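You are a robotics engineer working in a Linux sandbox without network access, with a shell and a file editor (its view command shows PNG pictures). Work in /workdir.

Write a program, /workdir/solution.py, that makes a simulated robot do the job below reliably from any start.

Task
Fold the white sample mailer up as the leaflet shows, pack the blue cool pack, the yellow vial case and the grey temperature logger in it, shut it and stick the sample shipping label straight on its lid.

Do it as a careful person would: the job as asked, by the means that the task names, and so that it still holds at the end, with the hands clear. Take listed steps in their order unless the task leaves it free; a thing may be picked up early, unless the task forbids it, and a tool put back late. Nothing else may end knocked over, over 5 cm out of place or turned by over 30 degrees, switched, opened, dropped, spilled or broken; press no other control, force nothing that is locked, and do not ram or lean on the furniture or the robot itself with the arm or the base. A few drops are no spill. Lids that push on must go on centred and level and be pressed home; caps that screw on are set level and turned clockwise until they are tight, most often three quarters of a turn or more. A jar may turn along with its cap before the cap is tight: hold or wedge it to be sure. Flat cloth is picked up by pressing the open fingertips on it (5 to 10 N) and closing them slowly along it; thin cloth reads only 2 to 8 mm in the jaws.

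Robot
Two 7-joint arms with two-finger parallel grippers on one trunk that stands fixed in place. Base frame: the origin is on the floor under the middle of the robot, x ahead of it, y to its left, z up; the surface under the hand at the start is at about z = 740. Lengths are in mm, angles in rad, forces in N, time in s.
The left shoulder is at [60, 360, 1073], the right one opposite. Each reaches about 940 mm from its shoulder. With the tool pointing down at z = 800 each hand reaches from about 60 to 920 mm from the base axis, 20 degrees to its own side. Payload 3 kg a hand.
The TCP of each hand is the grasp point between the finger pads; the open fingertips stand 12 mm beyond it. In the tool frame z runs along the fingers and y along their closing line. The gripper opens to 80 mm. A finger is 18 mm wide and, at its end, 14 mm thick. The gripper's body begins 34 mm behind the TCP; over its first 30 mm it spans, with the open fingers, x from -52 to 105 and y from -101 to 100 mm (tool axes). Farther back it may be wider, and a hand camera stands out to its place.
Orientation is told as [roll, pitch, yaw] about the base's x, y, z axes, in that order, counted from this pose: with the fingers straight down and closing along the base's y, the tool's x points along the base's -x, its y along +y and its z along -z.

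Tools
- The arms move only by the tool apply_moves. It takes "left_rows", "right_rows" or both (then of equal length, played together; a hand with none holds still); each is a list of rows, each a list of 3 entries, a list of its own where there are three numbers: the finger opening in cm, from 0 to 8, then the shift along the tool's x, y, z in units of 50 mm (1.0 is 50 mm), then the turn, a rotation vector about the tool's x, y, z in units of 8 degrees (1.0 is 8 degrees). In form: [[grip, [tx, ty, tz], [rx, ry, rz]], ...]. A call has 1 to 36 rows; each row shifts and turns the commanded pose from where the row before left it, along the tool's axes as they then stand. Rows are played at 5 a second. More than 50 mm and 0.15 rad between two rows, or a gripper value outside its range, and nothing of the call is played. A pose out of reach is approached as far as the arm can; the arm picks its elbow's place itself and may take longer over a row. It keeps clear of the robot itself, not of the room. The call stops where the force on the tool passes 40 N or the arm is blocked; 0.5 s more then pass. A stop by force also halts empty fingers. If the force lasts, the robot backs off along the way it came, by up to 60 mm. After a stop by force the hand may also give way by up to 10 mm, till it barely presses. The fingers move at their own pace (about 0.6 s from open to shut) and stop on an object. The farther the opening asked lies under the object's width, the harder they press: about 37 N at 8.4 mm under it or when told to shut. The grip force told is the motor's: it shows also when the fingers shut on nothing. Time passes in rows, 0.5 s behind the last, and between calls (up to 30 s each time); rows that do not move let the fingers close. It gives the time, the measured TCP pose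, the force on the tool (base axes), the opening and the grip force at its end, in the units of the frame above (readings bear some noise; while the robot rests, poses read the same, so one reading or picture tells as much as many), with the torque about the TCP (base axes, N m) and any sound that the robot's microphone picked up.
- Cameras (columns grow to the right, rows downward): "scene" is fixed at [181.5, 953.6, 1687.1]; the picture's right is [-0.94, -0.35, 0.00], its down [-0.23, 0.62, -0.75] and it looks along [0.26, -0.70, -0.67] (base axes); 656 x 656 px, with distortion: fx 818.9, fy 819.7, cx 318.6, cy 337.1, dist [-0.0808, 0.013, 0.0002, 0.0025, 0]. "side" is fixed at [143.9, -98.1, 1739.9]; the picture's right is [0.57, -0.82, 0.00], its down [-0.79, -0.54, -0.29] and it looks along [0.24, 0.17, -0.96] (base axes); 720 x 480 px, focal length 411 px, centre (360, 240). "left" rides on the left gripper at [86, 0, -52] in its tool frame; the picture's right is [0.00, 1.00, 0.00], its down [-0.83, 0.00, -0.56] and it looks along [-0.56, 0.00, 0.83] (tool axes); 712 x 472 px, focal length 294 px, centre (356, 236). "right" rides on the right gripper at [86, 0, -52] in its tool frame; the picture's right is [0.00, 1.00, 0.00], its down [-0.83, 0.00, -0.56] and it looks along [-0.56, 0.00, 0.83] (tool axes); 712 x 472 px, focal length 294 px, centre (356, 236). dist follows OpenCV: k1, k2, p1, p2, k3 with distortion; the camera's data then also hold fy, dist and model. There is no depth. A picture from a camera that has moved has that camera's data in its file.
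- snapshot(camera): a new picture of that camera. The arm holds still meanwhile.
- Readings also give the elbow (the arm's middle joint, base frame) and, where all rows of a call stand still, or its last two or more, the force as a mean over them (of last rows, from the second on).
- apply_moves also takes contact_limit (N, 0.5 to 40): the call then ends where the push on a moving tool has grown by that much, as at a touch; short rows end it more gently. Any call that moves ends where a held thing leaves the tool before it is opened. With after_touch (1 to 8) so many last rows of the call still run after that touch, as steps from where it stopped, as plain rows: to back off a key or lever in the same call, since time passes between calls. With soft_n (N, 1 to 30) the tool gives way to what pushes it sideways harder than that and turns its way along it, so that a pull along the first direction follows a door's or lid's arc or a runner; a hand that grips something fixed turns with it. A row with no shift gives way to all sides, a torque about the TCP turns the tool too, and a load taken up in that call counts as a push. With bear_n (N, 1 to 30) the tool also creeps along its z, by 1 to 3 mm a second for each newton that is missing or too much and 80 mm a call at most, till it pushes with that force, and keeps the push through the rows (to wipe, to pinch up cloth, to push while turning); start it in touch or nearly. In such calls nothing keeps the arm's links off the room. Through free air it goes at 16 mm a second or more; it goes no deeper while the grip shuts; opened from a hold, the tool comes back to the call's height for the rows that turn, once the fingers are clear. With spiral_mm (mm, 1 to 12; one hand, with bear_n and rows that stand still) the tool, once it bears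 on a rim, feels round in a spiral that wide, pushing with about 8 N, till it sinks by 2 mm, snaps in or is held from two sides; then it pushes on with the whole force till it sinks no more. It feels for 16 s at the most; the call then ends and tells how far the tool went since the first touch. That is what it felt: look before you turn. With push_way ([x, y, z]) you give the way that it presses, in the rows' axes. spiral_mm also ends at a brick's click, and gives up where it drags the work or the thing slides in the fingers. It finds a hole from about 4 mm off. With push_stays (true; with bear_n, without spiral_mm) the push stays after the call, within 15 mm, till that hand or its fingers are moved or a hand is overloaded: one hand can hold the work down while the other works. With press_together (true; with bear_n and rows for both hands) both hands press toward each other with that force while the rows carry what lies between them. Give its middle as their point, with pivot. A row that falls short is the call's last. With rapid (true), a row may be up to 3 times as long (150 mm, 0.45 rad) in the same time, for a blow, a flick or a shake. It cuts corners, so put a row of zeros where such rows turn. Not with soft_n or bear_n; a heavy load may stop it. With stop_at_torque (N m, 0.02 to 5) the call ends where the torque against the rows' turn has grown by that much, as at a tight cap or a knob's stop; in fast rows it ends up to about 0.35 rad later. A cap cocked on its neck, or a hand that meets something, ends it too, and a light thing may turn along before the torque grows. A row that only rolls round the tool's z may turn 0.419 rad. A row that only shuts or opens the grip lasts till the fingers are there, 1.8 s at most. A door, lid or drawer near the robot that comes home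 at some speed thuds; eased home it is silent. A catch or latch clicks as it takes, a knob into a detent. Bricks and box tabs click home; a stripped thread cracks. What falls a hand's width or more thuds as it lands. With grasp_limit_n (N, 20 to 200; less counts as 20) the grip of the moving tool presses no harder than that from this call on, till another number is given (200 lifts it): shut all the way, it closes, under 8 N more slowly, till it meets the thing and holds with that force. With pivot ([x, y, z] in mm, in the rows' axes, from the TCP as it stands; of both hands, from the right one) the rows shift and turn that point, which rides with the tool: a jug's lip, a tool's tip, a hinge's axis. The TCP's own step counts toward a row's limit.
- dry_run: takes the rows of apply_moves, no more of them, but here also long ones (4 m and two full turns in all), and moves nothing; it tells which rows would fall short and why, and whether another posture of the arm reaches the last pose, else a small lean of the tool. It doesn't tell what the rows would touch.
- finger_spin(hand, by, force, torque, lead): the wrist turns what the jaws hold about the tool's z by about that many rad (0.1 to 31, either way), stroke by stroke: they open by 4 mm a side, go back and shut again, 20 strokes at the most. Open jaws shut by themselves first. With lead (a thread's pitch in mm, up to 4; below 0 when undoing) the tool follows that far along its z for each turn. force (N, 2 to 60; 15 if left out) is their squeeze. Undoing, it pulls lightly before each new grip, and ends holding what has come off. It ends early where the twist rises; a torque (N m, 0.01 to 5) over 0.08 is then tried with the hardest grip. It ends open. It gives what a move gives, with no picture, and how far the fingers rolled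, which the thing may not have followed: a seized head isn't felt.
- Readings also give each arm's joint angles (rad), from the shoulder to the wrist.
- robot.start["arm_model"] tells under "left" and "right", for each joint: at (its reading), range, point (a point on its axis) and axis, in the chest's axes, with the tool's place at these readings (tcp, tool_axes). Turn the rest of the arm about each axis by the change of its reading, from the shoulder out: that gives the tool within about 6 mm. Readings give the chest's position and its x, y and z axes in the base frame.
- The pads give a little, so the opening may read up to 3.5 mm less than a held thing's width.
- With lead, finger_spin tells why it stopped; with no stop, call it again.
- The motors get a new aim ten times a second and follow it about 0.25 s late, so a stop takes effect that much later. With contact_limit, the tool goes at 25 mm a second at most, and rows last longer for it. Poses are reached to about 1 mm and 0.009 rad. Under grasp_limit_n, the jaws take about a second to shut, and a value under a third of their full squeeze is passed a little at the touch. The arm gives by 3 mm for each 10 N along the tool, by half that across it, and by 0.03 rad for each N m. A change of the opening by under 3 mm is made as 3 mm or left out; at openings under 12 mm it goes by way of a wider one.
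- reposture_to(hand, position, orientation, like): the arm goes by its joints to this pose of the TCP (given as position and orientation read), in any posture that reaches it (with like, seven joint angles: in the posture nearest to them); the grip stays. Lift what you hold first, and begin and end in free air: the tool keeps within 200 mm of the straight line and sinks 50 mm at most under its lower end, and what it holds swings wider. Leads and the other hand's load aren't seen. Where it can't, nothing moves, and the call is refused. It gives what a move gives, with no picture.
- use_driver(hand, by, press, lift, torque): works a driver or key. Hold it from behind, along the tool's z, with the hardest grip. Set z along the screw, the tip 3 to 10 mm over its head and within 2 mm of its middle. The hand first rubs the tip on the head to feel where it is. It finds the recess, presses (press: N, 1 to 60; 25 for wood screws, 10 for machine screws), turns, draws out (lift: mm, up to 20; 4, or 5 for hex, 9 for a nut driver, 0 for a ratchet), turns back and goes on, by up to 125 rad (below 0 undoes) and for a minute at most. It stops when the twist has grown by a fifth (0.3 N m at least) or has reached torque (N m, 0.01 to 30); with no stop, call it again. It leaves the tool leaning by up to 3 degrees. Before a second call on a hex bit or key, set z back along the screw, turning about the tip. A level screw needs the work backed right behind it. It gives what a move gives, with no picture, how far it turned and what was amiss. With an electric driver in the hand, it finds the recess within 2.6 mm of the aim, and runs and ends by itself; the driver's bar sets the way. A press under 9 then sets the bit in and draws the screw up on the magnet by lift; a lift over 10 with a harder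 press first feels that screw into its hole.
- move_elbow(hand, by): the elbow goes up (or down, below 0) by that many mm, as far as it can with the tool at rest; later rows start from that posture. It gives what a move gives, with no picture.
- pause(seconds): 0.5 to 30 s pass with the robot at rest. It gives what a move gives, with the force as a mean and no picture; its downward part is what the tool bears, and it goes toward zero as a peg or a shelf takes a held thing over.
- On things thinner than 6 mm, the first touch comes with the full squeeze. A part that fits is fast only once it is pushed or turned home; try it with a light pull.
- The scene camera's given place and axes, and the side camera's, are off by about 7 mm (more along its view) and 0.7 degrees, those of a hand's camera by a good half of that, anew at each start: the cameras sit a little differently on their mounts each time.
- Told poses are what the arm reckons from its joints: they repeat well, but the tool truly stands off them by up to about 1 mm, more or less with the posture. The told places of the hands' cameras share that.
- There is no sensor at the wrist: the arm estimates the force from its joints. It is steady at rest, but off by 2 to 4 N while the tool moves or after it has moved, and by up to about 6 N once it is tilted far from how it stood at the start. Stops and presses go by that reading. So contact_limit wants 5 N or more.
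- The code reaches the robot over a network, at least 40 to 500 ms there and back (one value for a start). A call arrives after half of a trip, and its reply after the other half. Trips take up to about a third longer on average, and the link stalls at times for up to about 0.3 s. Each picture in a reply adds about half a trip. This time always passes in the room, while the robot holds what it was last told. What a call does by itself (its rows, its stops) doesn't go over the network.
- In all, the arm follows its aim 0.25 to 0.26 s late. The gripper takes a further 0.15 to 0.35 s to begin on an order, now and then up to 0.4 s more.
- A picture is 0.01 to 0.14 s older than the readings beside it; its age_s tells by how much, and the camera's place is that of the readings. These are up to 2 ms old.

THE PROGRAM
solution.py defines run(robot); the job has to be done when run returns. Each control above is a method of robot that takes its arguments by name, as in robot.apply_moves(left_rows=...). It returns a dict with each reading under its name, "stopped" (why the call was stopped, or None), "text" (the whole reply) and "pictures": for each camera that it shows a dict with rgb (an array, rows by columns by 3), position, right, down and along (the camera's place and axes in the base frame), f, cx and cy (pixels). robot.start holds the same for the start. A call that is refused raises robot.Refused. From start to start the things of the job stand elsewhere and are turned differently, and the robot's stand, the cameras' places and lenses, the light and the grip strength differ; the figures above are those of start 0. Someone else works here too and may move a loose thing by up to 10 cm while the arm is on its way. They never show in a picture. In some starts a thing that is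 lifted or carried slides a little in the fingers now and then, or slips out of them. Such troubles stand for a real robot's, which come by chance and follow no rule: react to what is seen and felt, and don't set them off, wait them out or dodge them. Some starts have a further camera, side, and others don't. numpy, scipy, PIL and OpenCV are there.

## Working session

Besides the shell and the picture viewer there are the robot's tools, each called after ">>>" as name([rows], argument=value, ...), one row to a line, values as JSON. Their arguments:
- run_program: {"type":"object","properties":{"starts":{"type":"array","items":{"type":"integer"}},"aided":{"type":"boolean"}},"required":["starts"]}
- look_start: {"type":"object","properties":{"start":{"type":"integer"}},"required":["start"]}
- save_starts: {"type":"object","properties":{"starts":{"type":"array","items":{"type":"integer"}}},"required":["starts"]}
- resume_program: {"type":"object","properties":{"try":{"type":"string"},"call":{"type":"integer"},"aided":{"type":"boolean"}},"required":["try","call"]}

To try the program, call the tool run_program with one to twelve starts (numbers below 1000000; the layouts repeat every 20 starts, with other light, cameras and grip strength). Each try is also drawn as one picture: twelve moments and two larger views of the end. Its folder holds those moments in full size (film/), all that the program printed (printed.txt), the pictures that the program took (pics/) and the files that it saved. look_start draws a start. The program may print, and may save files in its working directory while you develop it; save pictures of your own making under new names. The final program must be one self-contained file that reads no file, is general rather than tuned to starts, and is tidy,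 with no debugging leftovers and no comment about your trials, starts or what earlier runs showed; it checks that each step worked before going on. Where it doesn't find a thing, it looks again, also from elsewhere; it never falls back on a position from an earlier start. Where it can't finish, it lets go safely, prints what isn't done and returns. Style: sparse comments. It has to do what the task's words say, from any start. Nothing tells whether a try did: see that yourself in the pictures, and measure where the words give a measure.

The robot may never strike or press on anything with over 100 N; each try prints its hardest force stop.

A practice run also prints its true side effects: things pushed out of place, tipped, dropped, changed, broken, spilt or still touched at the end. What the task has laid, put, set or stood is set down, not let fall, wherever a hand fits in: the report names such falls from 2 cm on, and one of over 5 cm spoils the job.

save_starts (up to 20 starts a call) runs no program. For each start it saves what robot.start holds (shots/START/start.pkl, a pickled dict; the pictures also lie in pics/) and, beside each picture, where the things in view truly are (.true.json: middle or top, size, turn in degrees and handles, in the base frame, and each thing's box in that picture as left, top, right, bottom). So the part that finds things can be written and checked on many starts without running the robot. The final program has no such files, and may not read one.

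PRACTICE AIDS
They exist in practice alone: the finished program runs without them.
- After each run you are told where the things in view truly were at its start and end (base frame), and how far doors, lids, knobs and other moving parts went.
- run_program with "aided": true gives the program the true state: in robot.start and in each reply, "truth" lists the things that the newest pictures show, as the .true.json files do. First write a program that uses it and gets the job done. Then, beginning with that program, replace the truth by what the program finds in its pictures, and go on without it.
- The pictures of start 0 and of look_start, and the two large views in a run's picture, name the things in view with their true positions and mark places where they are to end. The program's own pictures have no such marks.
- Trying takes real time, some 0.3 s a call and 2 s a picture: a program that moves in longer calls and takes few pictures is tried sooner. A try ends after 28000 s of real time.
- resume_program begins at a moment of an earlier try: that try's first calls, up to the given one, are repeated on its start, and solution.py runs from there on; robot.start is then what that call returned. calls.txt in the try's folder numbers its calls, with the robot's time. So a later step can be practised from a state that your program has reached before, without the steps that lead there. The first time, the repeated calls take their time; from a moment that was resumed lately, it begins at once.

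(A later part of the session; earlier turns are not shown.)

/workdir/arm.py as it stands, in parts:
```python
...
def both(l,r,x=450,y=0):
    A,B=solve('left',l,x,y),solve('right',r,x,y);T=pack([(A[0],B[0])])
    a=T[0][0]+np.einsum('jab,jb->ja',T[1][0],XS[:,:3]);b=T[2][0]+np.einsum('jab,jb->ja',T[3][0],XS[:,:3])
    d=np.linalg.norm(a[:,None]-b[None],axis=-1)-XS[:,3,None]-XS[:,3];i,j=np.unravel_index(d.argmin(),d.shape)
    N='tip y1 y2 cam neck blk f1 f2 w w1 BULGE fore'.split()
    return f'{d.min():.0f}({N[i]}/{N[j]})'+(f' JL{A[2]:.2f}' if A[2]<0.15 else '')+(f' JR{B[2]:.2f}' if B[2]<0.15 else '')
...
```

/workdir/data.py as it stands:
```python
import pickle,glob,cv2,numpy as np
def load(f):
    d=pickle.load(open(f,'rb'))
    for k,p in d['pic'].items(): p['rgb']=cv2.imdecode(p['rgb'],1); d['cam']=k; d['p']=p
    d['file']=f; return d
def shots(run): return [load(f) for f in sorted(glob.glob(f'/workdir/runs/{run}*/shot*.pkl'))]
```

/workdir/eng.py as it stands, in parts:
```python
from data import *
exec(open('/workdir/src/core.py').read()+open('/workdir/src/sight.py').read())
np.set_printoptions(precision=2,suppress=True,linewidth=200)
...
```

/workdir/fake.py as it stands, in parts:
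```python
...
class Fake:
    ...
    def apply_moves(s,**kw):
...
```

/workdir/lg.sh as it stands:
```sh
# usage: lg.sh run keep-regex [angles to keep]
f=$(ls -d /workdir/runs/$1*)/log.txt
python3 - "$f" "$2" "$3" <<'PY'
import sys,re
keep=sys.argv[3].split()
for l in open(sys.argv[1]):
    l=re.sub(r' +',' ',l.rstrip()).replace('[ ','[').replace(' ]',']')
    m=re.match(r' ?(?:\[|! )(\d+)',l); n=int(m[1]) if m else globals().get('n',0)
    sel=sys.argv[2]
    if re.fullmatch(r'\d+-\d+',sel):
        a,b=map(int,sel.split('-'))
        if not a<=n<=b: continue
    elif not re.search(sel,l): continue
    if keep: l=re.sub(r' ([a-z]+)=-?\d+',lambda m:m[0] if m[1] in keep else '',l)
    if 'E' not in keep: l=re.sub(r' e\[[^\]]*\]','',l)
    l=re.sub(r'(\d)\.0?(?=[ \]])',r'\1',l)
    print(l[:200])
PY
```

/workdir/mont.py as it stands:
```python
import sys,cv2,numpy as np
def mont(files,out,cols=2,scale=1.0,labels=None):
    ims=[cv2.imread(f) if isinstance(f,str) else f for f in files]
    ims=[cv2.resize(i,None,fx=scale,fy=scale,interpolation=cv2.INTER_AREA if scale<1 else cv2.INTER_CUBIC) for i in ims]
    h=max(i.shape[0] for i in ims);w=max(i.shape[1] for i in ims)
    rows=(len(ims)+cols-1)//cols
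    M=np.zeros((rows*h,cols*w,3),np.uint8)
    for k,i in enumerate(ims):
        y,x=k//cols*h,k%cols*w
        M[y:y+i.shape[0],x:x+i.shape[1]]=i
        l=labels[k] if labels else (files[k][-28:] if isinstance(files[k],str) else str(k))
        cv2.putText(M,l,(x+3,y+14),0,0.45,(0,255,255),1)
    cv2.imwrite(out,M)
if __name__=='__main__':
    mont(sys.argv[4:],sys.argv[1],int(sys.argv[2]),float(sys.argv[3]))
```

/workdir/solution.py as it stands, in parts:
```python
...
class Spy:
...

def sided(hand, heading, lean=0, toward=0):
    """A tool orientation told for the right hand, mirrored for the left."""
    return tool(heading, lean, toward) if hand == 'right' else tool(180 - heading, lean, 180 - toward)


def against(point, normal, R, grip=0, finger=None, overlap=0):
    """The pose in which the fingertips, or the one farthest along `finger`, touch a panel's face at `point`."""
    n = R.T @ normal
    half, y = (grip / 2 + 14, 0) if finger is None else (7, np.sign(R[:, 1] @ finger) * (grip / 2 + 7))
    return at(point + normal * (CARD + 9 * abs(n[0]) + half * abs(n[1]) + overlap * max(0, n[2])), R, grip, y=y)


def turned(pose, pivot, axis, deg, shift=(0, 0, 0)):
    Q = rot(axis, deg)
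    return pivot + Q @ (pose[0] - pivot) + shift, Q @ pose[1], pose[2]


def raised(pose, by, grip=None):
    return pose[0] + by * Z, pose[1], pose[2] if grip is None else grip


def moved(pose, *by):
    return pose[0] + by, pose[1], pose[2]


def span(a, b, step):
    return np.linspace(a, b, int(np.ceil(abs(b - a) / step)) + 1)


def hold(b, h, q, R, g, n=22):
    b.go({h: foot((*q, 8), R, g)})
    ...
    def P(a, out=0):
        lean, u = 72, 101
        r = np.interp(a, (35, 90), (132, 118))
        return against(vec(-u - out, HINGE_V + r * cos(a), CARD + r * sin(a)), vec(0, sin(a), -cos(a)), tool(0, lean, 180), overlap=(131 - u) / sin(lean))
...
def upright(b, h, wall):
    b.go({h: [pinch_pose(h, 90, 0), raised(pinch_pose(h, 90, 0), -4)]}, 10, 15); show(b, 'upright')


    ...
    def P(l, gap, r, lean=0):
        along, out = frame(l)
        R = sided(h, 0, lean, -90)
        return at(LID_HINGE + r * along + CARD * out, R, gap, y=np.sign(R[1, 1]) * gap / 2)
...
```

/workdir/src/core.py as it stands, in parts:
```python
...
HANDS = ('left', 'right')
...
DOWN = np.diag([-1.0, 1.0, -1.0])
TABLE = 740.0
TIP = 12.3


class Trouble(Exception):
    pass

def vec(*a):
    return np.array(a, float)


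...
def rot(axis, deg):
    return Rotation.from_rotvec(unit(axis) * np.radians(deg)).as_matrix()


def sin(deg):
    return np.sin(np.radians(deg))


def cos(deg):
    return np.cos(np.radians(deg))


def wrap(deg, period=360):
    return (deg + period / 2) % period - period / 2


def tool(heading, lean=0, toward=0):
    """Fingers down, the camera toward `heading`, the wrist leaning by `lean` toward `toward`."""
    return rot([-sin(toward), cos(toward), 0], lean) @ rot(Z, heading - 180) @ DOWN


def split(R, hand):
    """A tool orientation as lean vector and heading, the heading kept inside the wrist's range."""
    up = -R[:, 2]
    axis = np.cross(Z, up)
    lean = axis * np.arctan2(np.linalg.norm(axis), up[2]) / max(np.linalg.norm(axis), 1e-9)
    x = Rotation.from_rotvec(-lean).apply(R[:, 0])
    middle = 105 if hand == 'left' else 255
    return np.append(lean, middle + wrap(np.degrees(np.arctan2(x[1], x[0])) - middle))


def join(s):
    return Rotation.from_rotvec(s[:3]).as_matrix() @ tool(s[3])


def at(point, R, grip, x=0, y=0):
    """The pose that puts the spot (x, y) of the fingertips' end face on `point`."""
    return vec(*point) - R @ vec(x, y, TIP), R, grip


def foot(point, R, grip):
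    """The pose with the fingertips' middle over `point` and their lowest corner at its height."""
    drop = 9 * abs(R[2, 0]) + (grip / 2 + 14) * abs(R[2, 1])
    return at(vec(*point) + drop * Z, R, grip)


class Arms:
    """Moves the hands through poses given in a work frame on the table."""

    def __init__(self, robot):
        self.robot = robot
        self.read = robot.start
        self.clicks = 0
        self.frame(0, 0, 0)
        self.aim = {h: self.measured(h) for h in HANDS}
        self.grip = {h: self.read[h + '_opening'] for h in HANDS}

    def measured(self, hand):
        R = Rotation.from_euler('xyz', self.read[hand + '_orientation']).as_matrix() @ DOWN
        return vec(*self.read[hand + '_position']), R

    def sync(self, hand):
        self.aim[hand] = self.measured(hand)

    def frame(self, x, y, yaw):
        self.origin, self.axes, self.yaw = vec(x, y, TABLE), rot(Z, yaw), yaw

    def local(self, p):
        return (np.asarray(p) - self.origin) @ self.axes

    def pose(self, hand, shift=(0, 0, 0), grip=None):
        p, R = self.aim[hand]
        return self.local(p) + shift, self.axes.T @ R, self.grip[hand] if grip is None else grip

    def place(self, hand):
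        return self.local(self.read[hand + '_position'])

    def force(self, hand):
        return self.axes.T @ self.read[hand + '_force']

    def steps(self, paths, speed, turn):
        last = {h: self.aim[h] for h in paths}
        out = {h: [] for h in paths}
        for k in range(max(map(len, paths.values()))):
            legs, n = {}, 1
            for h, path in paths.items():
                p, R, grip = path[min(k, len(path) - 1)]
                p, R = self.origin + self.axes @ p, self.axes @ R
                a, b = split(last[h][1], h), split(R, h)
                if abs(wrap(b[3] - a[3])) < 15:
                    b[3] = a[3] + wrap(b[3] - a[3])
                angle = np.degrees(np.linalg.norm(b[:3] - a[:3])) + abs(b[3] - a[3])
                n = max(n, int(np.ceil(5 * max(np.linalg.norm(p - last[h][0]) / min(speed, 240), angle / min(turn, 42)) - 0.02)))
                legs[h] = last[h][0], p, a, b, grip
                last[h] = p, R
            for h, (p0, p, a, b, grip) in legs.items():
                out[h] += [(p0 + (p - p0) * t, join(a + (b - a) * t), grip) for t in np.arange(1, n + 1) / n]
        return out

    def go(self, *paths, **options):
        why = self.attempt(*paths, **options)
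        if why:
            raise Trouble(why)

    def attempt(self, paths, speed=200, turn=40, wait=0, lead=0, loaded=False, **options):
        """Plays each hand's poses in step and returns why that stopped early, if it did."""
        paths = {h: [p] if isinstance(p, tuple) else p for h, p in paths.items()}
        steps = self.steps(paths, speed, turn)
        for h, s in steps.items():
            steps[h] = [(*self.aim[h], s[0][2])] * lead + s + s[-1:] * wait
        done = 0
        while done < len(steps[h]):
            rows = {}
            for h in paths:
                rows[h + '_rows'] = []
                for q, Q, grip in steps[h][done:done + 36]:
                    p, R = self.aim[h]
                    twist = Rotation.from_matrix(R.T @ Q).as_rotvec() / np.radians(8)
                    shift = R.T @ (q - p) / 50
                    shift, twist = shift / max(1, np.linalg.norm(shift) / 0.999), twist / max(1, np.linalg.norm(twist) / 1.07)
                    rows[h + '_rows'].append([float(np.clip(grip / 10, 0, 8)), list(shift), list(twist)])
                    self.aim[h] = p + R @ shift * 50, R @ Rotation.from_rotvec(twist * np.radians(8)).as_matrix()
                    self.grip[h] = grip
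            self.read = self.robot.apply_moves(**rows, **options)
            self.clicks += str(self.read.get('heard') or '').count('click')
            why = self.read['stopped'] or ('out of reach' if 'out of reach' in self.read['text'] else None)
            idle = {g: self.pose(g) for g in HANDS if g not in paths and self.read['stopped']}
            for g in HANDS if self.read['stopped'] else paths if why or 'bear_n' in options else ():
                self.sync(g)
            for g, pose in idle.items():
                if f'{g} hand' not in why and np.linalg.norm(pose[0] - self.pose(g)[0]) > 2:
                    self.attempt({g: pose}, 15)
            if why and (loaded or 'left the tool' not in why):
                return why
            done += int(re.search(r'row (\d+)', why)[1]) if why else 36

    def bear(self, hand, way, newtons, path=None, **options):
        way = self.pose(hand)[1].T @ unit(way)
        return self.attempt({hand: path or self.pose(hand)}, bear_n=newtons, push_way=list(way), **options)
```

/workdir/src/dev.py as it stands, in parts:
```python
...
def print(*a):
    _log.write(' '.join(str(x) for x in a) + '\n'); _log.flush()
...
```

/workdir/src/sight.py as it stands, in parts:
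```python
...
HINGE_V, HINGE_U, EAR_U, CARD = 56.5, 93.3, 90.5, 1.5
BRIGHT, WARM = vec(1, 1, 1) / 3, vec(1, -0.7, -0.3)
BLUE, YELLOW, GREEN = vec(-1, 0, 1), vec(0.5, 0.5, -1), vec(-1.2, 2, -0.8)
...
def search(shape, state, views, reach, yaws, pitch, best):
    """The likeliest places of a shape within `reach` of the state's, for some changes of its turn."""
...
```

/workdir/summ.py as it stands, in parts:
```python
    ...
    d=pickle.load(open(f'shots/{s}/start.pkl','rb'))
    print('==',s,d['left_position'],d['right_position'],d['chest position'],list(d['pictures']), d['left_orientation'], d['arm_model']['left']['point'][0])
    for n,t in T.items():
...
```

```bash
cd /workdir; python3 - <<'E'
s=open('src/core.py').read()
s=s.replace('''TIP = 12.3
''','''TIP = 12.3
SIDE = {'right': 1, 'left': -1}
OTHER = {'right': 'left', 'left': 'right'}
HINGE_V, HINGE_U, EAR_U, CARD = 56.5, 93.3, 90.5, 1.5
''')
s=s.replace('''def tool(heading''','''def span(a, b, step):
    return np.linspace(a, b, int(np.ceil(abs(b - a) / step)) + 1)


def tool(heading''',1)
s=s.replace('''def split(R, hand):''','''def sided(hand, heading, lean=0, toward=0):
    """A tool orientation told for the right hand, mirrored for the left."""
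    return tool(heading, lean, toward) if hand == 'right' else tool(180 - heading, lean, 180 - toward)


def split(R, hand):''')
s=s.replace('''class Arms:''','''def against(point, normal, R, grip=0, finger=None, overlap=0):
    """The pose in which the fingertips, or the one farthest along `finger`, touch a panel's face at `point`."""
    n = R.T @ normal
    half, y = (grip / 2 + 14, 0) if finger is None else (7, np.sign(R[:, 1] @ finger) * (grip / 2 + 7))
    return at(point + normal * (CARD + 9 * abs(n[0]) + half * abs(n[1]) + overlap * max(0, n[2])), R, grip, y=y)


def turned(pose, pivot, axis, deg, shift=(0, 0, 0)):
    Q = rot(axis, deg)
    return pivot + Q @ (pose[0] - pivot) + shift, Q @ pose[1], pose[2]


def moved(pose, *by):
    return pose[0] + by, pose[1], pose[2]


def raised(pose, by):
    return moved(pose, 0, 0, by)


def gripping(pose, grip):
    return pose[0], pose[1], grip


class Arms:''')
a=s.index('class Arms:')
s=s[:a]+'''class Arms:
    """Moves the hands through poses (position, orientation, opening) given in a work frame on the table."""

    def __init__(self, robot):
        self.robot, self.read = robot, robot.start
        self.clicks, self.pushes = 0, {}
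        self.frame(0, 0, 0)
        self.aim = {h: self.measured(h) for h in HANDS}
        self.grip = {h: self.opening(h) for h in HANDS}

    def measured(self, hand):
        R = Rotation.from_euler('xyz', self.read[hand + '_orientation']).as_matrix() @ DOWN
        return vec(*self.read[hand + '_position']), R

    def opening(self, hand):
        return self.read[hand + '_opening']

    def sync(self, hand):
        self.aim[hand] = self.measured(hand)

    def frame(self, x, y, yaw):
        self.origin, self.axes, self.yaw = vec(x, y, TABLE), rot(Z, yaw), yaw

    def local(self, p):
        return (np.asarray(p) - self.origin) @ self.axes

    def pose(self, hand):
        p, R = self.aim[hand]
        return self.local(p), self.axes.T @ R, self.grip[hand]

    def steps(self, paths, speed, turn):
        last = {h: self.aim[h] for h in paths}
        out = {h: [] for h in paths}
        for k in range(max(map(len, paths.values()))):
            legs, n = {}, 1
            for h, path in paths.items():
                p, R, grip = path[min(k, len(path) - 1)]
                p, R = self.origin + self.axes @ p, self.axes @ R
                a, b = split(last[h][1], h), split(R, h)
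                if abs(wrap(b[3] - a[3])) < 15:
                    b[3] = a[3] + wrap(b[3] - a[3])
                angle = np.degrees(np.linalg.norm(b[:3] - a[:3])) + abs(b[3] - a[3])
                n = max(n, int(np.ceil(5 * max(np.linalg.norm(p - last[h][0]) / speed, angle / turn) - 0.02)))
                legs[h] = last[h][0], p, a, b, grip
                last[h] = p, R
            for h, (p0, p, a, b, grip) in legs.items():
                out[h] += [(p0 + (p - p0) * t, join(a + (b - a) * t), grip) for t in np.arange(1, n + 1) / n]
        return out

    @staticmethod
    def rows(aim, steps):
        """The rows that lead from `aim` through the steps, and the aim that they leave."""
        (p, R), rows = aim, []
        for q, Q, grip in steps:
            shift, twist = R.T @ (q - p) / 50, Rotation.from_matrix(R.T @ Q).as_rotvec() / np.radians(8)
            shift, twist = shift / max(1, np.linalg.norm(shift) / 0.999), twist / max(1, np.linalg.norm(twist) / 1.07)
            rows.append([float(np.clip(grip / 10, 0, 8)), list(shift), list(twist)])
            p, R = p + R @ shift * 50, R @ Rotation.from_rotvec(twist * np.radians(8)).as_matrix()
        return rows, (p, R)

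    def reaches(self, hand, path):
        rows = self.rows(self.aim[hand], self.steps({hand: path}, 200, 40)[hand])[0]
        ends = span(0, len(rows), 36).astype(int)
        whole = self.steps({hand: path}, 200, 40)[hand]
        picks = [whole[k] for k in sorted({*np.linspace(0, len(whole) - 1, 30).astype(int)})]
        p, R, rows = *self.aim[hand], []
        for q, Q, grip in picks:
            rows.append([8.0, list(R.T @ (q - p) / 50), list(Rotation.from_matrix(R.T @ Q).as_rotvec() / np.radians(8))])
            p, R = q, Q
        return 'short by' not in self.robot.dry_run(**{hand + '_rows': rows})['text']

    def go(self, *paths, **options):
        why = self.attempt(*paths, **options)
        if why:
            raise Trouble(why)

    def attempt(self, paths, speed=200, turn=40, wait=0, loaded=False, **options):
        """Plays each hand's poses in step and returns why that stopped early, if it did."""
        paths = {h: [p] if isinstance(p, tuple) else p for h, p in paths.items()}
        steps = {h: s + s[-1:] * wait for h, s in self.steps(paths, speed, turn).items()}
        self.pushes = {h: n for h, n in self.pushes.items() if h not in paths}
        done, total = 0, max(map(len, steps.values()))
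        while done < total:
            rows = {}
            for h in paths:
                rows[h + '_rows'], self.aim[h] = self.rows(self.aim[h], steps[h][done:done + 36])
                self.grip[h] = rows[h + '_rows'][-1][0] * 10
            self.read = self.robot.apply_moves(**rows, **options)
            self.clicks += str(self.read.get('heard') or '').count('click')
            why = self.read['stopped'] or ('out of reach' if 'out of reach' in self.read['text'] else None)
            idle = {h: self.pose(h) for h in HANDS if h not in paths and self.read['stopped']}
            for h in [*paths, *idle] if why or 'bear_n' in options else ():
                self.sync(h)
            for h, pose in idle.items():
                if h in self.pushes:
                    self.bear(h, self.pushes[h])
                elif f'{h} hand' not in why and np.linalg.norm(pose[0] - self.pose(h)[0]) > 2:
                    self.attempt({h: pose}, 15)
            if why and (loaded or 'left the tool' not in why):
                return why
            done += int(re.search(r'row (\\d+)', why)[1]) if why else 36

    def bear(self, hand, newtons):
        """Pushes down where the hand stands, and goes on pushing till it is moved."""
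        pose = self.pose(hand)
        self.go({hand: pose}, wait=8, bear_n=newtons, push_way=list(-pose[1][2]), push_stays=True)
        self.pushes[hand] = newtons

    def ease(self, hand, rise=24):
        self.go({hand: raised(self.pose(hand), rise)}, 25)
        self.sync(hand)
'''
s=s.replace('''        rows = self.rows(self.aim[hand], self.steps({hand: path}, 200, 40)[hand])[0]
        ends = span(0, len(rows), 36).astype(int)
        whole = self.steps({hand: path}, 200, 40)[hand]
        picks = [whole[k] for k in sorted({*np.linspace(0, len(whole) - 1, 30).astype(int)})]
        p, R, rows = *self.aim[hand], []
        for q, Q, grip in picks:
''','''        (p, R), rows = self.aim[hand], []
        for q, Q, _ in self.steps({hand: path}, 600, 100)[hand]:
''')
open('src/core.py','w').write(s)
s=open('src/sight.py').read()
s=s[s.index('BRIGHT, WARM'):]
open('src/sight.py','w').write('\n\n'+s)
E
cat > src/fold.py <<'E'


def hold_down(cell, hand, place, R, grip, newtons):
    cell.go({hand: foot((*place, 70), R, grip)})
    cell.glance(hand)
    cell.go({hand: foot((*place, 9), R, grip)}, 100)
    cell.go({hand: foot((*place, 2), R, grip)}, 10)
    cell.bear(hand, newtons)


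def wall_top(hand, out, z, grip):
    """Fingers lying from the side over the top of that side's wall or ears."""
    return at((SIDE[hand] * (EAR_U + out), 0, z), sided(hand, 180, 80, 0), grip, x=-9)


class Pinch:
    """One hand's hold on the front wall."""

    def __init__(self, cell, hand, u=58, lean=27):
        self.cell, self.hand, self.rest = cell, hand, cell.box['front']
        self.grasp = vec(SIDE[hand] * u, -HINGE_V, 48), sided(hand, 0, lean, 0), 0
        around = self.pose(self.rest, 40)
        cell.go({hand: moved(around, 0, -35, 90)})
        cell.glance(hand)
        cell.go({hand: [raised(around, 35), around]}, 100)
        cell.go({hand: self.pose(self.rest)}, wait=3, grasp_limit_n=25)
        if cell.opening(hand) < 1.2:
            raise Trouble('the fingers missed the front wall')

    def pose(self, wall, grip=0):
        return gripping(turned(self.grasp, vec(0, -HINGE_V, CARD), X, 90 - wall), grip)

    def steady(self):
        self.cell.go({self.hand: [self.grasp, raised(self.grasp, -4)]}, 10, 15)

    def release(self):
        around = self.pose(self.rest, 30)
        self.cell.go({self.hand: self.pose(self.rest)}, 20, 15)
        self.cell.go({self.hand: around}, wait=3)
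        self.cell.go({self.hand: [raised(around, 32), moved(around, 0, -35, 100)]})


def aside(hand, heading=0):
    return at((SIDE[hand] * 280, -20, 210), sided(hand, heading), 80)


def fold_front(cell):
    """Scoops up the front wall, which hangs over the bench's edge."""
    R = tool(90, 42, -90)

    def under(v, z):
        return at((-44, v, z), R, 0, x=9)

    def pushing(a):
        return against(vec(-44, -HINGE_V - 36 * cos(a), CARD + 36 * sin(a)), vec(0, -sin(a), -cos(a)), R, overlap=22)

    cell.go({'left': at((-200, 0, 170), tool(90), 0), 'right': at((170, 30, 170), tool(90), 80)})
    cell.go({'left': [under(-115, 100), under(-120, 10), under(-112, -28), under(-95, -28)]}, 120)
    hold_down(cell, 'right', (25, 15), tool(90, 22, 90), 80, 22)
    cell.go({'left': [pushing(a) for a in (0, 10, 20, 30, 45, 60, 75, 90, 105, 120, 128, 139)]}, 30)
    cell.robot.pause(seconds=9)
    cell.go({'left': [pushing(a) for a in (115, 95, 70)] + [at((-120, -100, 110), R, 0)]}, 60)
    cell.ease('right')


def lift_back(cell):
    """Breaks the back crease by lifting the base while the back wall is held flat."""
    R = tool(90, 22, 90)
    cell.go({'right': [at((170, 60, 170), tool(90), 0), foot((70, 98, 70), R, 0)], 'left': at((-190, -40, 170), tool(180), 40)})
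    pinch = Pinch(cell, 'left')
    cell.go({'right': foot((70, 98, 9), R, 0)}, 100)
    cell.go({'right': foot((70, 98, 2), R, 0)}, 10)
    cell.bear('right', 16)

    def lifted(*angles):
        return [moved(pinch.pose(pinch.rest + 0.7 * a), 0, 113 * (1 - cos(a)), 113 * sin(a)) for a in angles]

    cell.go({'left': lifted(10, 20, 30, 40, 50, 60, 70, 78, 86)}, 50)
    cell.robot.pause(seconds=9)
    cell.go({'left': lifted(72, 60, 46)}, 50)
    held = cell.pose('right')
    cell.go({'right': [raised(held, 27), moved(held, 60, 10, 87), moved(held, 190, -20, 157)]}, 100)
    cell.sync('right')
    cell.go({'left': lifted(34, 22, 10, 0)}, 50)
    pinch.release()


def fold_back(cell):
    lean, u, start = 72, 101, cell.box['back'] - 5

    def pushing(a, out=0):
        r = np.interp(a, (35, 90), (132, 118))
        point = vec(-u - out, HINGE_V + r * cos(a), CARD + r * sin(a))
        return against(point, vec(0, sin(a), -cos(a)), tool(0, lean, 180), overlap=(131 - u) / sin(lean))

    cell.go({'left': at((-260, 60, 220), tool(-90), 0)})
    hold_down(cell, 'right', (168, 0), tool(0, 24, 0), 76, 17)
    cell.go({'left': [raised(pushing(start, 50), 110), pushing(start, 35), pushing(start)]}, 150)
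    cell.go({'left': [pushing(a) for a in span(start, 142, 14)[1:]]}, 50)
    cell.robot.pause(seconds=9)
    cell.go({'left': [pushing(a) for a in (120, 100, 80)] + [pushing(80, 50)]}, 80)
    cell.go({'left': at((-250, 20, 200), tool(-90), 40)})
    cell.ease('right')


def carry(cell, goal):
    """Draws the mailer over the bench by its front wall."""
    cell.go({'left': aside('left')})
    pinch = Pinch(cell, 'right')
    cell.go({'right': raised(pinch.pose(pinch.rest), 2)}, 10)
    cell.frame(*goal)
    cell.go({'right': raised(pinch.pose(pinch.rest), 2)}, 60, 15)
    pinch.release()


def fold_ears(cell, hand):
    s = SIDE[hand]

    def back(a, out=0):
        turn = np.clip(a, 0, 90)
        R = sided(hand, -turn, np.interp(a, (35, 90), (25, 10)), -turn)
        point = vec(s * EAR_U, HINGE_V + 4, np.interp(a, (40, 90), (16, 28))) + (np.interp(a, (40, 90), (44, 38)) + out) * vec(s * cos(a), -sin(a), 0)
        return against(point, vec(s * sin(a), cos(a), 0), R, 80, finger=-vec(s * sin(turn), cos(turn), 0))

    def front(a):
        point = vec(s * (EAR_U + 37 * cos(a)), 37 * sin(a) - HINGE_V, 28)
        return against(point, vec(s * sin(a), -cos(a), 0), sided(hand, 0, 15, 0), 80, finger=Y)

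    cell.go({hand: aside(hand)})
    pinch = Pinch(cell, OTHER[hand])
    pinch.steady()
    if cell.box[hand + ' back ear'] < EAR_REST:
        cell.go({hand: [raised(back(-15, 40), 110), back(-15, 35), back(-15)]}, 120)
        cell.go({hand: [back(a) for a in range(0, 151, 15)]}, 40)
        cell.robot.pause(seconds=9)
        cell.go({hand: [back(a) for a in (130, 110, 90)] + [raised(back(80), 10), raised(back(80, 30), 60)]}, 60)
    if cell.box[hand + ' front ear'] < EAR_REST:
        cell.go({hand: [raised(front(-15), 70), front(-15)]}, 120)
        cell.go({hand: [front(a) for a in (*range(0, 136, 15), 145)]}, 40)
        cell.robot.pause(seconds=9)
        cell.go({hand: [front(a) for a in (125, 105, 85, 65)] + [raised(front(65), 110)]}, 80)
    cell.go({hand: aside(hand)})
    pinch.release()


def crease_side(cell, hand):
    """Breaks a side's crease by tipping the mailer over it, so that a finger gets under that wall."""
    s, holder = SIDE[hand], OTHER[hand]
    cell.go({hand: at((s * 380, -20, 260), tool(-90), 80)})
    pinch = Pinch(cell, holder)

    def tipped(*angles):
        return [turned(pinch.grasp, vec(s * HINGE_U, 0, CARD), s * Y, a, (-s * 0.8 * a, 0, min(a, 2))) for a in angles]

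    cell.go({holder: tipped(0, 10, 20, 30, 40, 50, 60)}, 60, 25)
    cell.robot.pause(seconds=4)
    cell.go({holder: tipped(45, 30, 15, 0)}, 60, 25)
    pinch.release()


def hold_ears(cell, hand):
    """Presses one side's ears level, which stands the front and back walls upright."""
    cell.go({hand: [wall_top(hand, 90, 150, 80), wall_top(hand, -6, 80, 80)]})
    cell.sync(hand)
    cell.go({hand: wall_top(hand, -6, 56, 80)}, 20)
    cell.go({hand: [wall_top(hand, -6, z, gap) for z, gap in zip(span(55, 50, 0.6), span(76, 44, 3.6))]}, 6)
    cell.bear(hand, 14)


def roll_side(cell, hand):
    """Raises a side wall, rolls it over the ears and squeezes it till its tabs click into the base."""
    s, holder, R = SIDE[hand], OTHER[hand], tool(-90)

    def raising(a, out=0):
        return at((s * (HINGE_U + 121 * cos(a) + 8.5 + out), -8, 121 * sin(a) - 12), R, 80, y=-47 * np.sign(R[0, 1]) * s)

    def rolling(a):
        root = vec(s * (HINGE_U - 6.9 * sin(a / 2)), -8, 59.5 + 6.9 * cos(a / 2))
        return against(root + 40 * vec(-s * sin(a), 0, cos(a)), vec(s * cos(a), 0, sin(a)), R, 80, finger=-s * X)

    def astride(gap, z, grip=None):
        return vec(s * (96.5 - gap / 2), -8, z), R, gap if grip is None else grip

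    cell.go({hand: aside(hand, -90)})
    pinch = Pinch(cell, holder) if holder in cell.locked else None
    pinch.steady() if pinch else hold_ears(cell, holder)
    cell.go({hand: raised(raising(21, 8), 90)})
    cell.sync(hand)
    cell.go({hand: raising(21, 8)})
    cell.go({hand: [raising(a) for a in (21, 45, 60, 75, 90)]}, 50)
    cell.go({hand: [rolling(a) for a in (*range(0, 136, 15), 145)]}, 40)
    (u, _, z), before = cell.pose(hand)[0], cell.clicks
    cell.go({hand: [(vec(u + s * (gap / 2 - 40), -8, z), R, gap) for gap in span(80, 136.5 - s * u, 5)]}, 12)
    for k in range(3):
        for squeeze in ((36, 30), (24, 32), (10, 34, 0), (10, 27, 0), (10, 21, 0), (10, 21, 18), (10, 16, 18))[2 * (k > 0):]:
            cell.attempt({hand: astride(*squeeze)}, 8, wait=4, grasp_limit_n=200)
        if cell.clicks > before:
            cell.locked.add(hand)
            break
    cell.go({hand: astride(10, 34, 30)}, 15, wait=3)
    cell.go({hand: [astride(10, 99, 30), aside(hand, -90)]})
    if pinch:
        pinch.release()
    else:
        cell.ease(holder)
        cell.go({holder: wall_top(holder, 90, 150, 44)})
E
cat > src/lid.py <<'E'


LID_HINGE = vec(0, HINGE_V, 59.5)


def astride_lid(hand, gap, grip=None):
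    """Fingers from the side, the rear one flat behind the upright lid."""
    return at((SIDE[hand] * 56, HINGE_V + 2.5 - gap / 2, 104), sided(hand, 180, 78, 0), gap if grip is None else grip)


def bend_wing(cell, hand):
    """Sweeps a wing in against the lid and leaves the fingers astride both. Returns the other hand's pinch."""
    s, R = SIDE[hand], astride_lid(hand, 80)[1]

    def pushing(a):
        point = vec(s * 82, HINGE_V, 104) + np.interp(a, (45, 110), (36, 32)) * vec(s * cos(a), -sin(a), 0)
        return against(point, vec(s * sin(a), cos(a), 0), R, 80, finger=-Y)

    cell.go({hand: aside(hand, -90), OTHER[hand]: at((-s * 200, -60, 200), sided(OTHER[hand], 0), 40)})
    pinch = Pinch(cell, OTHER[hand], 23, 5)
    pinch.steady()
    cell.go({hand: moved(pushing(-25), s * 90, -60, 110)})
    cell.sync(hand)
    cell.go({hand: [moved(pushing(-25), s * 70, 0, 0), pushing(-25)]}, 150)
    cell.go({hand: [pushing(a) for a in (-10, *range(0, 136, 15), 145)]}, 40)
    gap = HINGE_V + 42.5 - cell.pose(hand)[0][1]
    cell.go({hand: [moved(astride_lid(hand, k), 0, k - gap, 0) for k in span(80, gap, 8)]}, 25)
    return pinch


def leave_wing(cell, hand):
    pose = moved(astride_lid(hand, 70), 0, 4, 0)
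    cell.go({hand: pose}, 35)
    cell.go({hand: [moved(pose, SIDE[hand] * 50, 0, 0), moved(pose, SIDE[hand] * 120, 0, 30)]}, 60)


def fold_right_wing(cell):
    pinch = bend_wing(cell, 'right')
    cell.go({'right': astride_lid('right', 14)}, 10)
    cell.robot.pause(seconds=8)
    leave_wing(cell, 'right')
    pinch.release()


def fold_left_wing_and_tuck(cell):
    """The left hand folds its wing, and holds the lid by it while the right hand folds the tuck flap."""
    def pushing(a):
        return against(vec(30, HINGE_V - 35 * sin(a), 169.5 + 35 * cos(a)), vec(0, cos(a), sin(a)), tool(0), 80, finger=-Y)

    bend_wing(cell, 'left').release()
    cell.go({'right': [moved(pushing(-20), 60, -120, 60), raised(pushing(-20), 50), pushing(-20), pushing(-5)]})
    cell.attempt({'left': astride_lid('left', 7, 0)}, 15, wait=1, grasp_limit_n=25)
    cell.go({'right': [pushing(a) for a in (15, 30, 45, 60, 75, 90, 105, 115)]}, 50)
    cell.go({'left': astride_lid('left', 20), 'right': [raised(pushing(115), 25), raised(pushing(115), 90)]}, 80)
    leave_wing(cell, 'left')
    cell.go({'right': at((150, -60, 260), tool(0), 80)})


def shut_lid(cell):
    """Tips the lid forward, squeezes its flap under it to pass behind the front wall, and presses it home."""
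    def axes(a):
        return vec(0, -sin(a), cos(a)), vec(0, cos(a), sin(a))

    def pushing(a, gap, r, lean=0):
        (up, out), R = axes(a), tool(0, lean, -90)
        return at(LID_HINGE + r * up + CARD * out, R, gap, y=np.sign(R[1, 1]) * gap / 2)

    def tucking(a, tuck, reach, lean=25):
        (up, out), (down, ahead), R = axes(a), axes(a + tuck), tool(0, lean, -90)
        front = 110 * up + reach * down + CARD * ahead
        gap = (CARD - front @ out) / (axes(lean)[1] @ out)
        return at(LID_HINGE + front, R, gap, y=-np.sign(R[1, 1]) * gap / 2)

    start = cell.box['lid'] + cell.box['back'] - 90
    cell.go({'left': [wall_top('left', 90, 150, 60), wall_top('left', 0, 72, 60)], 'right': at((150, -60, 260), tool(0), 80)})
    cell.go({'left': wall_top('left', 0, 60, 60)}, 12)
    cell.bear('left', 16)
    cell.go({'right': raised(pushing(start - 8, 80, 97), 80)})
    cell.sync('right')
    cell.go({'right': pushing(start - 8, 80, 97)}, 100)
    cell.go({'right': [pushing(a, 80, 97) for a in span(start, 56, 12)]}, 40)
    cell.go({'right': [pushing(56, gap, 97) for gap in (70, 60, 50, 44)]}, 25)
    for stage in ((56, 65, 34, 0), (56, 80, 34, 8), (56, 95, 34, 16), (57, 116, 34), (62, 117, 33), (67, 113, 31), (72, 105, 27)):
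        cell.attempt({'right': tucking(*stage)}, 20)
    cell.attempt({'right': pushing(73, 70, 85, 25)}, 30)
    for stage in ((78, 70, 88, 16), (84, 70, 90, 10), (90, 70, 92, 10), (92, 70, 94, 10)):
        cell.attempt({'right': pushing(*stage)}, 15)
    cell.attempt({'right': raised(pushing(90, 70, 96, 10), -7)}, 10)
    cell.robot.pause(seconds=9)
    cell.ease('right', 30)
    cell.ease('left')
    cell.go({'left': wall_top('left', 90, 150, 60), 'right': raised(cell.pose('right'), 100)}, 100)
E
cat > env.py <<'E'
# low envelope of the hands in the box frame, per step
import sys
from fitarm import *
G={}
exec(''.join(open(f'src/{f}.py').read() for f in ('core','sight','fold','lid'))+'\nEAR_REST=70',G)
globals().update({k:G[k] for k in ('Arms','span','vec','tool','at','sided','SIDE')})
def cloud(*boxes): return np.vstack([np.stack(np.meshgrid(*[span(a,b,12) for a,b in r]),-1).reshape(-1,3) for r in boxes])
PALM=cloud(((-30,30),(-100,100),(-112,-34)),((-52,-30),(-16,16),(-79,-45)),((30,106),(-12,12),(-80,-50)),((-55,55),(-55,55),(-270,-112)))
class R0:
    start={'left_position':[450,200,950],'right_position':[450,-200,950],'left_orientation':[0,0,0],'right_orientation':[0,0,0],'left_opening':80,'right_opening':80}
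    def pause(s,**k): pass
class C(Arms):
    def attempt(s,paths,speed=200,turn=40,**k):
        paths={h:[p] if isinstance(p,tuple) else p for h,p in paths.items()}
        for h,st in s.steps(paths,speed,turn).items():
            for p,R,g in st: s.pts.append(s.local(p+np.vstack([PALM,cloud(*[((-9,9),(k*g/2,k*(g/2+14)),(-34,12)) for k in (-1,1)])])@R.T))
            s.aim[h]=st[-1][:2]; s.grip[h]=st[-1][2]
        s.read=dict(left_opening=3,right_opening=3); s.clicks+=1
    def sync(s,h): pass
    glance=sync
c=C(R0()); c.frame(450,0,-90); c.locked=set()
c.box={'front':80,'back':35,'lid':20,**{f'{h} {w} ear':0 for h in HANDS for w in('front','back')}}
for code in ("fold_front(c)","lift_back(c)","fold_back(c)","carry(c,(450,0,-90))","fold_ears(c,'left')","fold_ears(c,'right')","crease_side(c,'right')","roll_side(c,'right')","crease_side(c,'left')","roll_side(c,'left')","c.box['back']=90;fold_right_wing(c)","fold_left_wing_and_tuck(c)","shut_lid(c)"):
    c.pts=[]; c.go({h:at((SIDE[h]*135,-50,200),sided(h,-35,20,-35),80) for h in HANDS}); c.pts=[]; exec(code,{**G,'c':c}); P=np.vstack(c.pts)
    print(code[-24:].ljust(25),end='')
    for z,s in ((82,1),(24,1),(24,-1)):
        Q=P[P[:,2]<z]; print(' |',*[f'{(s*Q[(Q[:,1]>a)&(Q[:,1]<=b)][:,0]).max(initial=0):4.0f}' for a,b in ((-300,-60),(-60,-10),(-10,40),(40,90),(90,140),(140,190),(190,400))],end='')
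    print()
E
python3 env.py
```

```text
fold_front(c)             |   56   56  125  125   37   37    0 |   56    0   79    0   37    0    0 |  144   58   29    0    0    0    0
lift_back(c)              |    0    0    0  170  182  182  106 |    0    0    0   84   84    0   82 |    0    0    0    0    0    0    0
fold_back(c)              |  232  302  302  232  232    0    0 |    0  290  290  186    0    0    0 |    0    0    0    0    0  228  228
carry(c,(450,0,-90))      |  189  189  100    0    0    0    0 |    0    0    0    0    0    0    0 |    0    0    0    0    0    0    0
fold_ears(c,'left')       |  189  189  110  110    0    0    0 |    0    0    0    0    0    0    0 |    0    0  206  210  207  181  177
fold_ears(c,'right')      |  253  263  279  281  300  300  225 |    0    0  206  210  207  181  177 |    0    0    0    0    0    0    0
crease_side(c,'right')    |    0    0    0    0    0    0    0 |    0    0    0    0    0    0    0 |    0    0    0    0    0    0    0
roll_side(c,'right')      |  103  370  370  108    0    0    0 |    0  120  120    0    0    0    0 |    0  182  182    0    0    0    0
crease_side(c,'left')     |  189  189  105  105    0    0    0 |    0    0    0    0    0    0    0 |    0    0    0    0    0    0    0
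roll_side(c,'left')       |  189  189  110  110    0    0    0 |    0    0    0    0    0    0    0 |    0  120  120    0    0    0    0
']=90;fold_right_wing(c)  |    4  261  273  336  336  336    0 |    0    0    0    0    0    0    0 |    0    0    0    0    0    0    0
ld_left_wing_and_tuck(c)  |   57   56   56   56    0    0    0 |    0    0    0    0    0    0    0 |    0    0    0    0    0    0    0
shut_lid(c)               |   30    9    0    0    0    0    0 |    0    0    0    0    0    0    0 |    0    0    0    0    0    0    0
```

```bash
cd /workdir; ./lg.sh 046_start11 "296-330" "l" | cut -c1-150; tail -12 runs/046_start11/printed.txt; python3 - <<'E'
from data import *
from mont import mont
F=[f'runs/046_start11/shot{n:04d}.pkl' for n in (298,302,304,310,314,316,320,326)]
mont([load(f)['p']['rgb'][...,::-1] for f in F],'v/a.png',3,0.62,[f[-8:] for f in F])
E
```

```text
[296 shut] l[-196.3 0.9 141] F[1 1 -2] g60 r[2.5 -58.9 190.4] F[2 1 1] g70 | box [0 0 1] y0 t0 l=76
[300 pinch] r[-0.4 -37 89.8] F[1 2 0] g0 | box [-313.5 -249.1 1] y11 t0 l=76
 label [0.4 2.2 82] 0 0 [815.0, 830] True
[301 off] r[-0.5 -110.4 156.1] F[2 1 0] g0 | box [-313.5 -249.1 1] y11 t0 l=76
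 label [0.2 -76.9 132] 0 37 [849.0, 896] True
[303 over] l[-159.3 32.8 163.2] F[1 2 1] g0 r[20.3 -32.5 148.1] F[2 0 1] g0 | box [0 0 1] y0 t0 l=76
 label [21 0.8 124] 0 37 [841.0, 888] True
[305 45] r[20 -29.4 112.8] F[3 2 1] g0 | box [0 0 1] y0 t0 l=76
 label [20.7 3.8 89] 0 37 [805.0, 852] True
[306 38] r[20 -30.4 105.7] F[2 1 1] g0 | box [0 0 1] y0 t0 l=76
 label [20.7 4.8 85] 0 30 [805.0, 846] True
[307 28] r[20.3 -33.8 96.3] F[3 1 -1] g0 | box [0 0 1] y0 t0 l=78
 label [20.7 3.8 80] 0 22 [804.0, 836] True
[308 20] r[20.1 -35.3 88.5] F[3 2 0] g0 | box [0 0 1] y0 t0 l=83
 label [20.8 2.8 75] 0 14 [802.0, 828] True
[309 15] r[20.1 -36.7 83.2] F[4 2 2] g0 | box [0 0 1] y0 t0 l=86
 label [20.9 1.8 72] 0 8 [802.0, 823] True
[312 pressed] l[10.7 30.8 75.8] F[0 -1 10] g0 | box [0 0 1] y0 t0 l=88
 label [20.8 2.8 72] 0 15 [801.0, 823] True
[313 open] l[10.7 31.1 75.7] F[1 0 10] g0 r[19.8 -36.4 86.5] F[2 1 1] g12 | box [0 0 1] y0 t0 l=88
 label [19.9 1.7 71] 0 15 [801.0, 820] True
[315 -32] l[10.7 31.1 75.7] F[1 0 9] g0 r[19.5 -42.4 87.4] F[4 2 1] g12 | box [0 0 1] y0 t0 l=88
 label [20 0.7 69] 0 13 [801.0, 818] True
[317 -42] l[10.7 31.1 75.7] F[1 0 10] g0 r[19.5 -52.6 87.3] F[2 0 1] g12 | box [0 0 1] y0 t0 l=88
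 label [20.1 -0.2 64] 0 6 [801.0, 807] True
[319 -60] l[10.7 31.2 75.7] F[1 0 10] g0 r[20.3 -70.6 90.3] F[2 1 -2] g12 | box [0 0 1] y0 t0 l=88
 label [20.1 -0.2 64] 0 5 [801.0, 806] True
[321 -90] l[10.7 31.2 75.7] F[1 0 9] g0 r[19.6 -100.7 128.7] F[3 1 -1] g12 | box [0 0 1] y0 t0 l=88
 label [20.1 -0.2 63] 0 5 [801.0, 806] True
[323 free] l[11.2 30.2 114.4] F[-1 1 1] g0 r[249.7 -61 253.2] F[2 2 1] g12 | box [0 0 1] y0 t0 l=78
 label [20.9 1.8 72] 0 11 [804.0, 820] True
[326 end] l[11.2 30.2 114.4] F[-1 1 1] g0 r[249.7 -61 253.2] F[2 2 1] g12 | box [0 0 1] y0 t0 l=78
```

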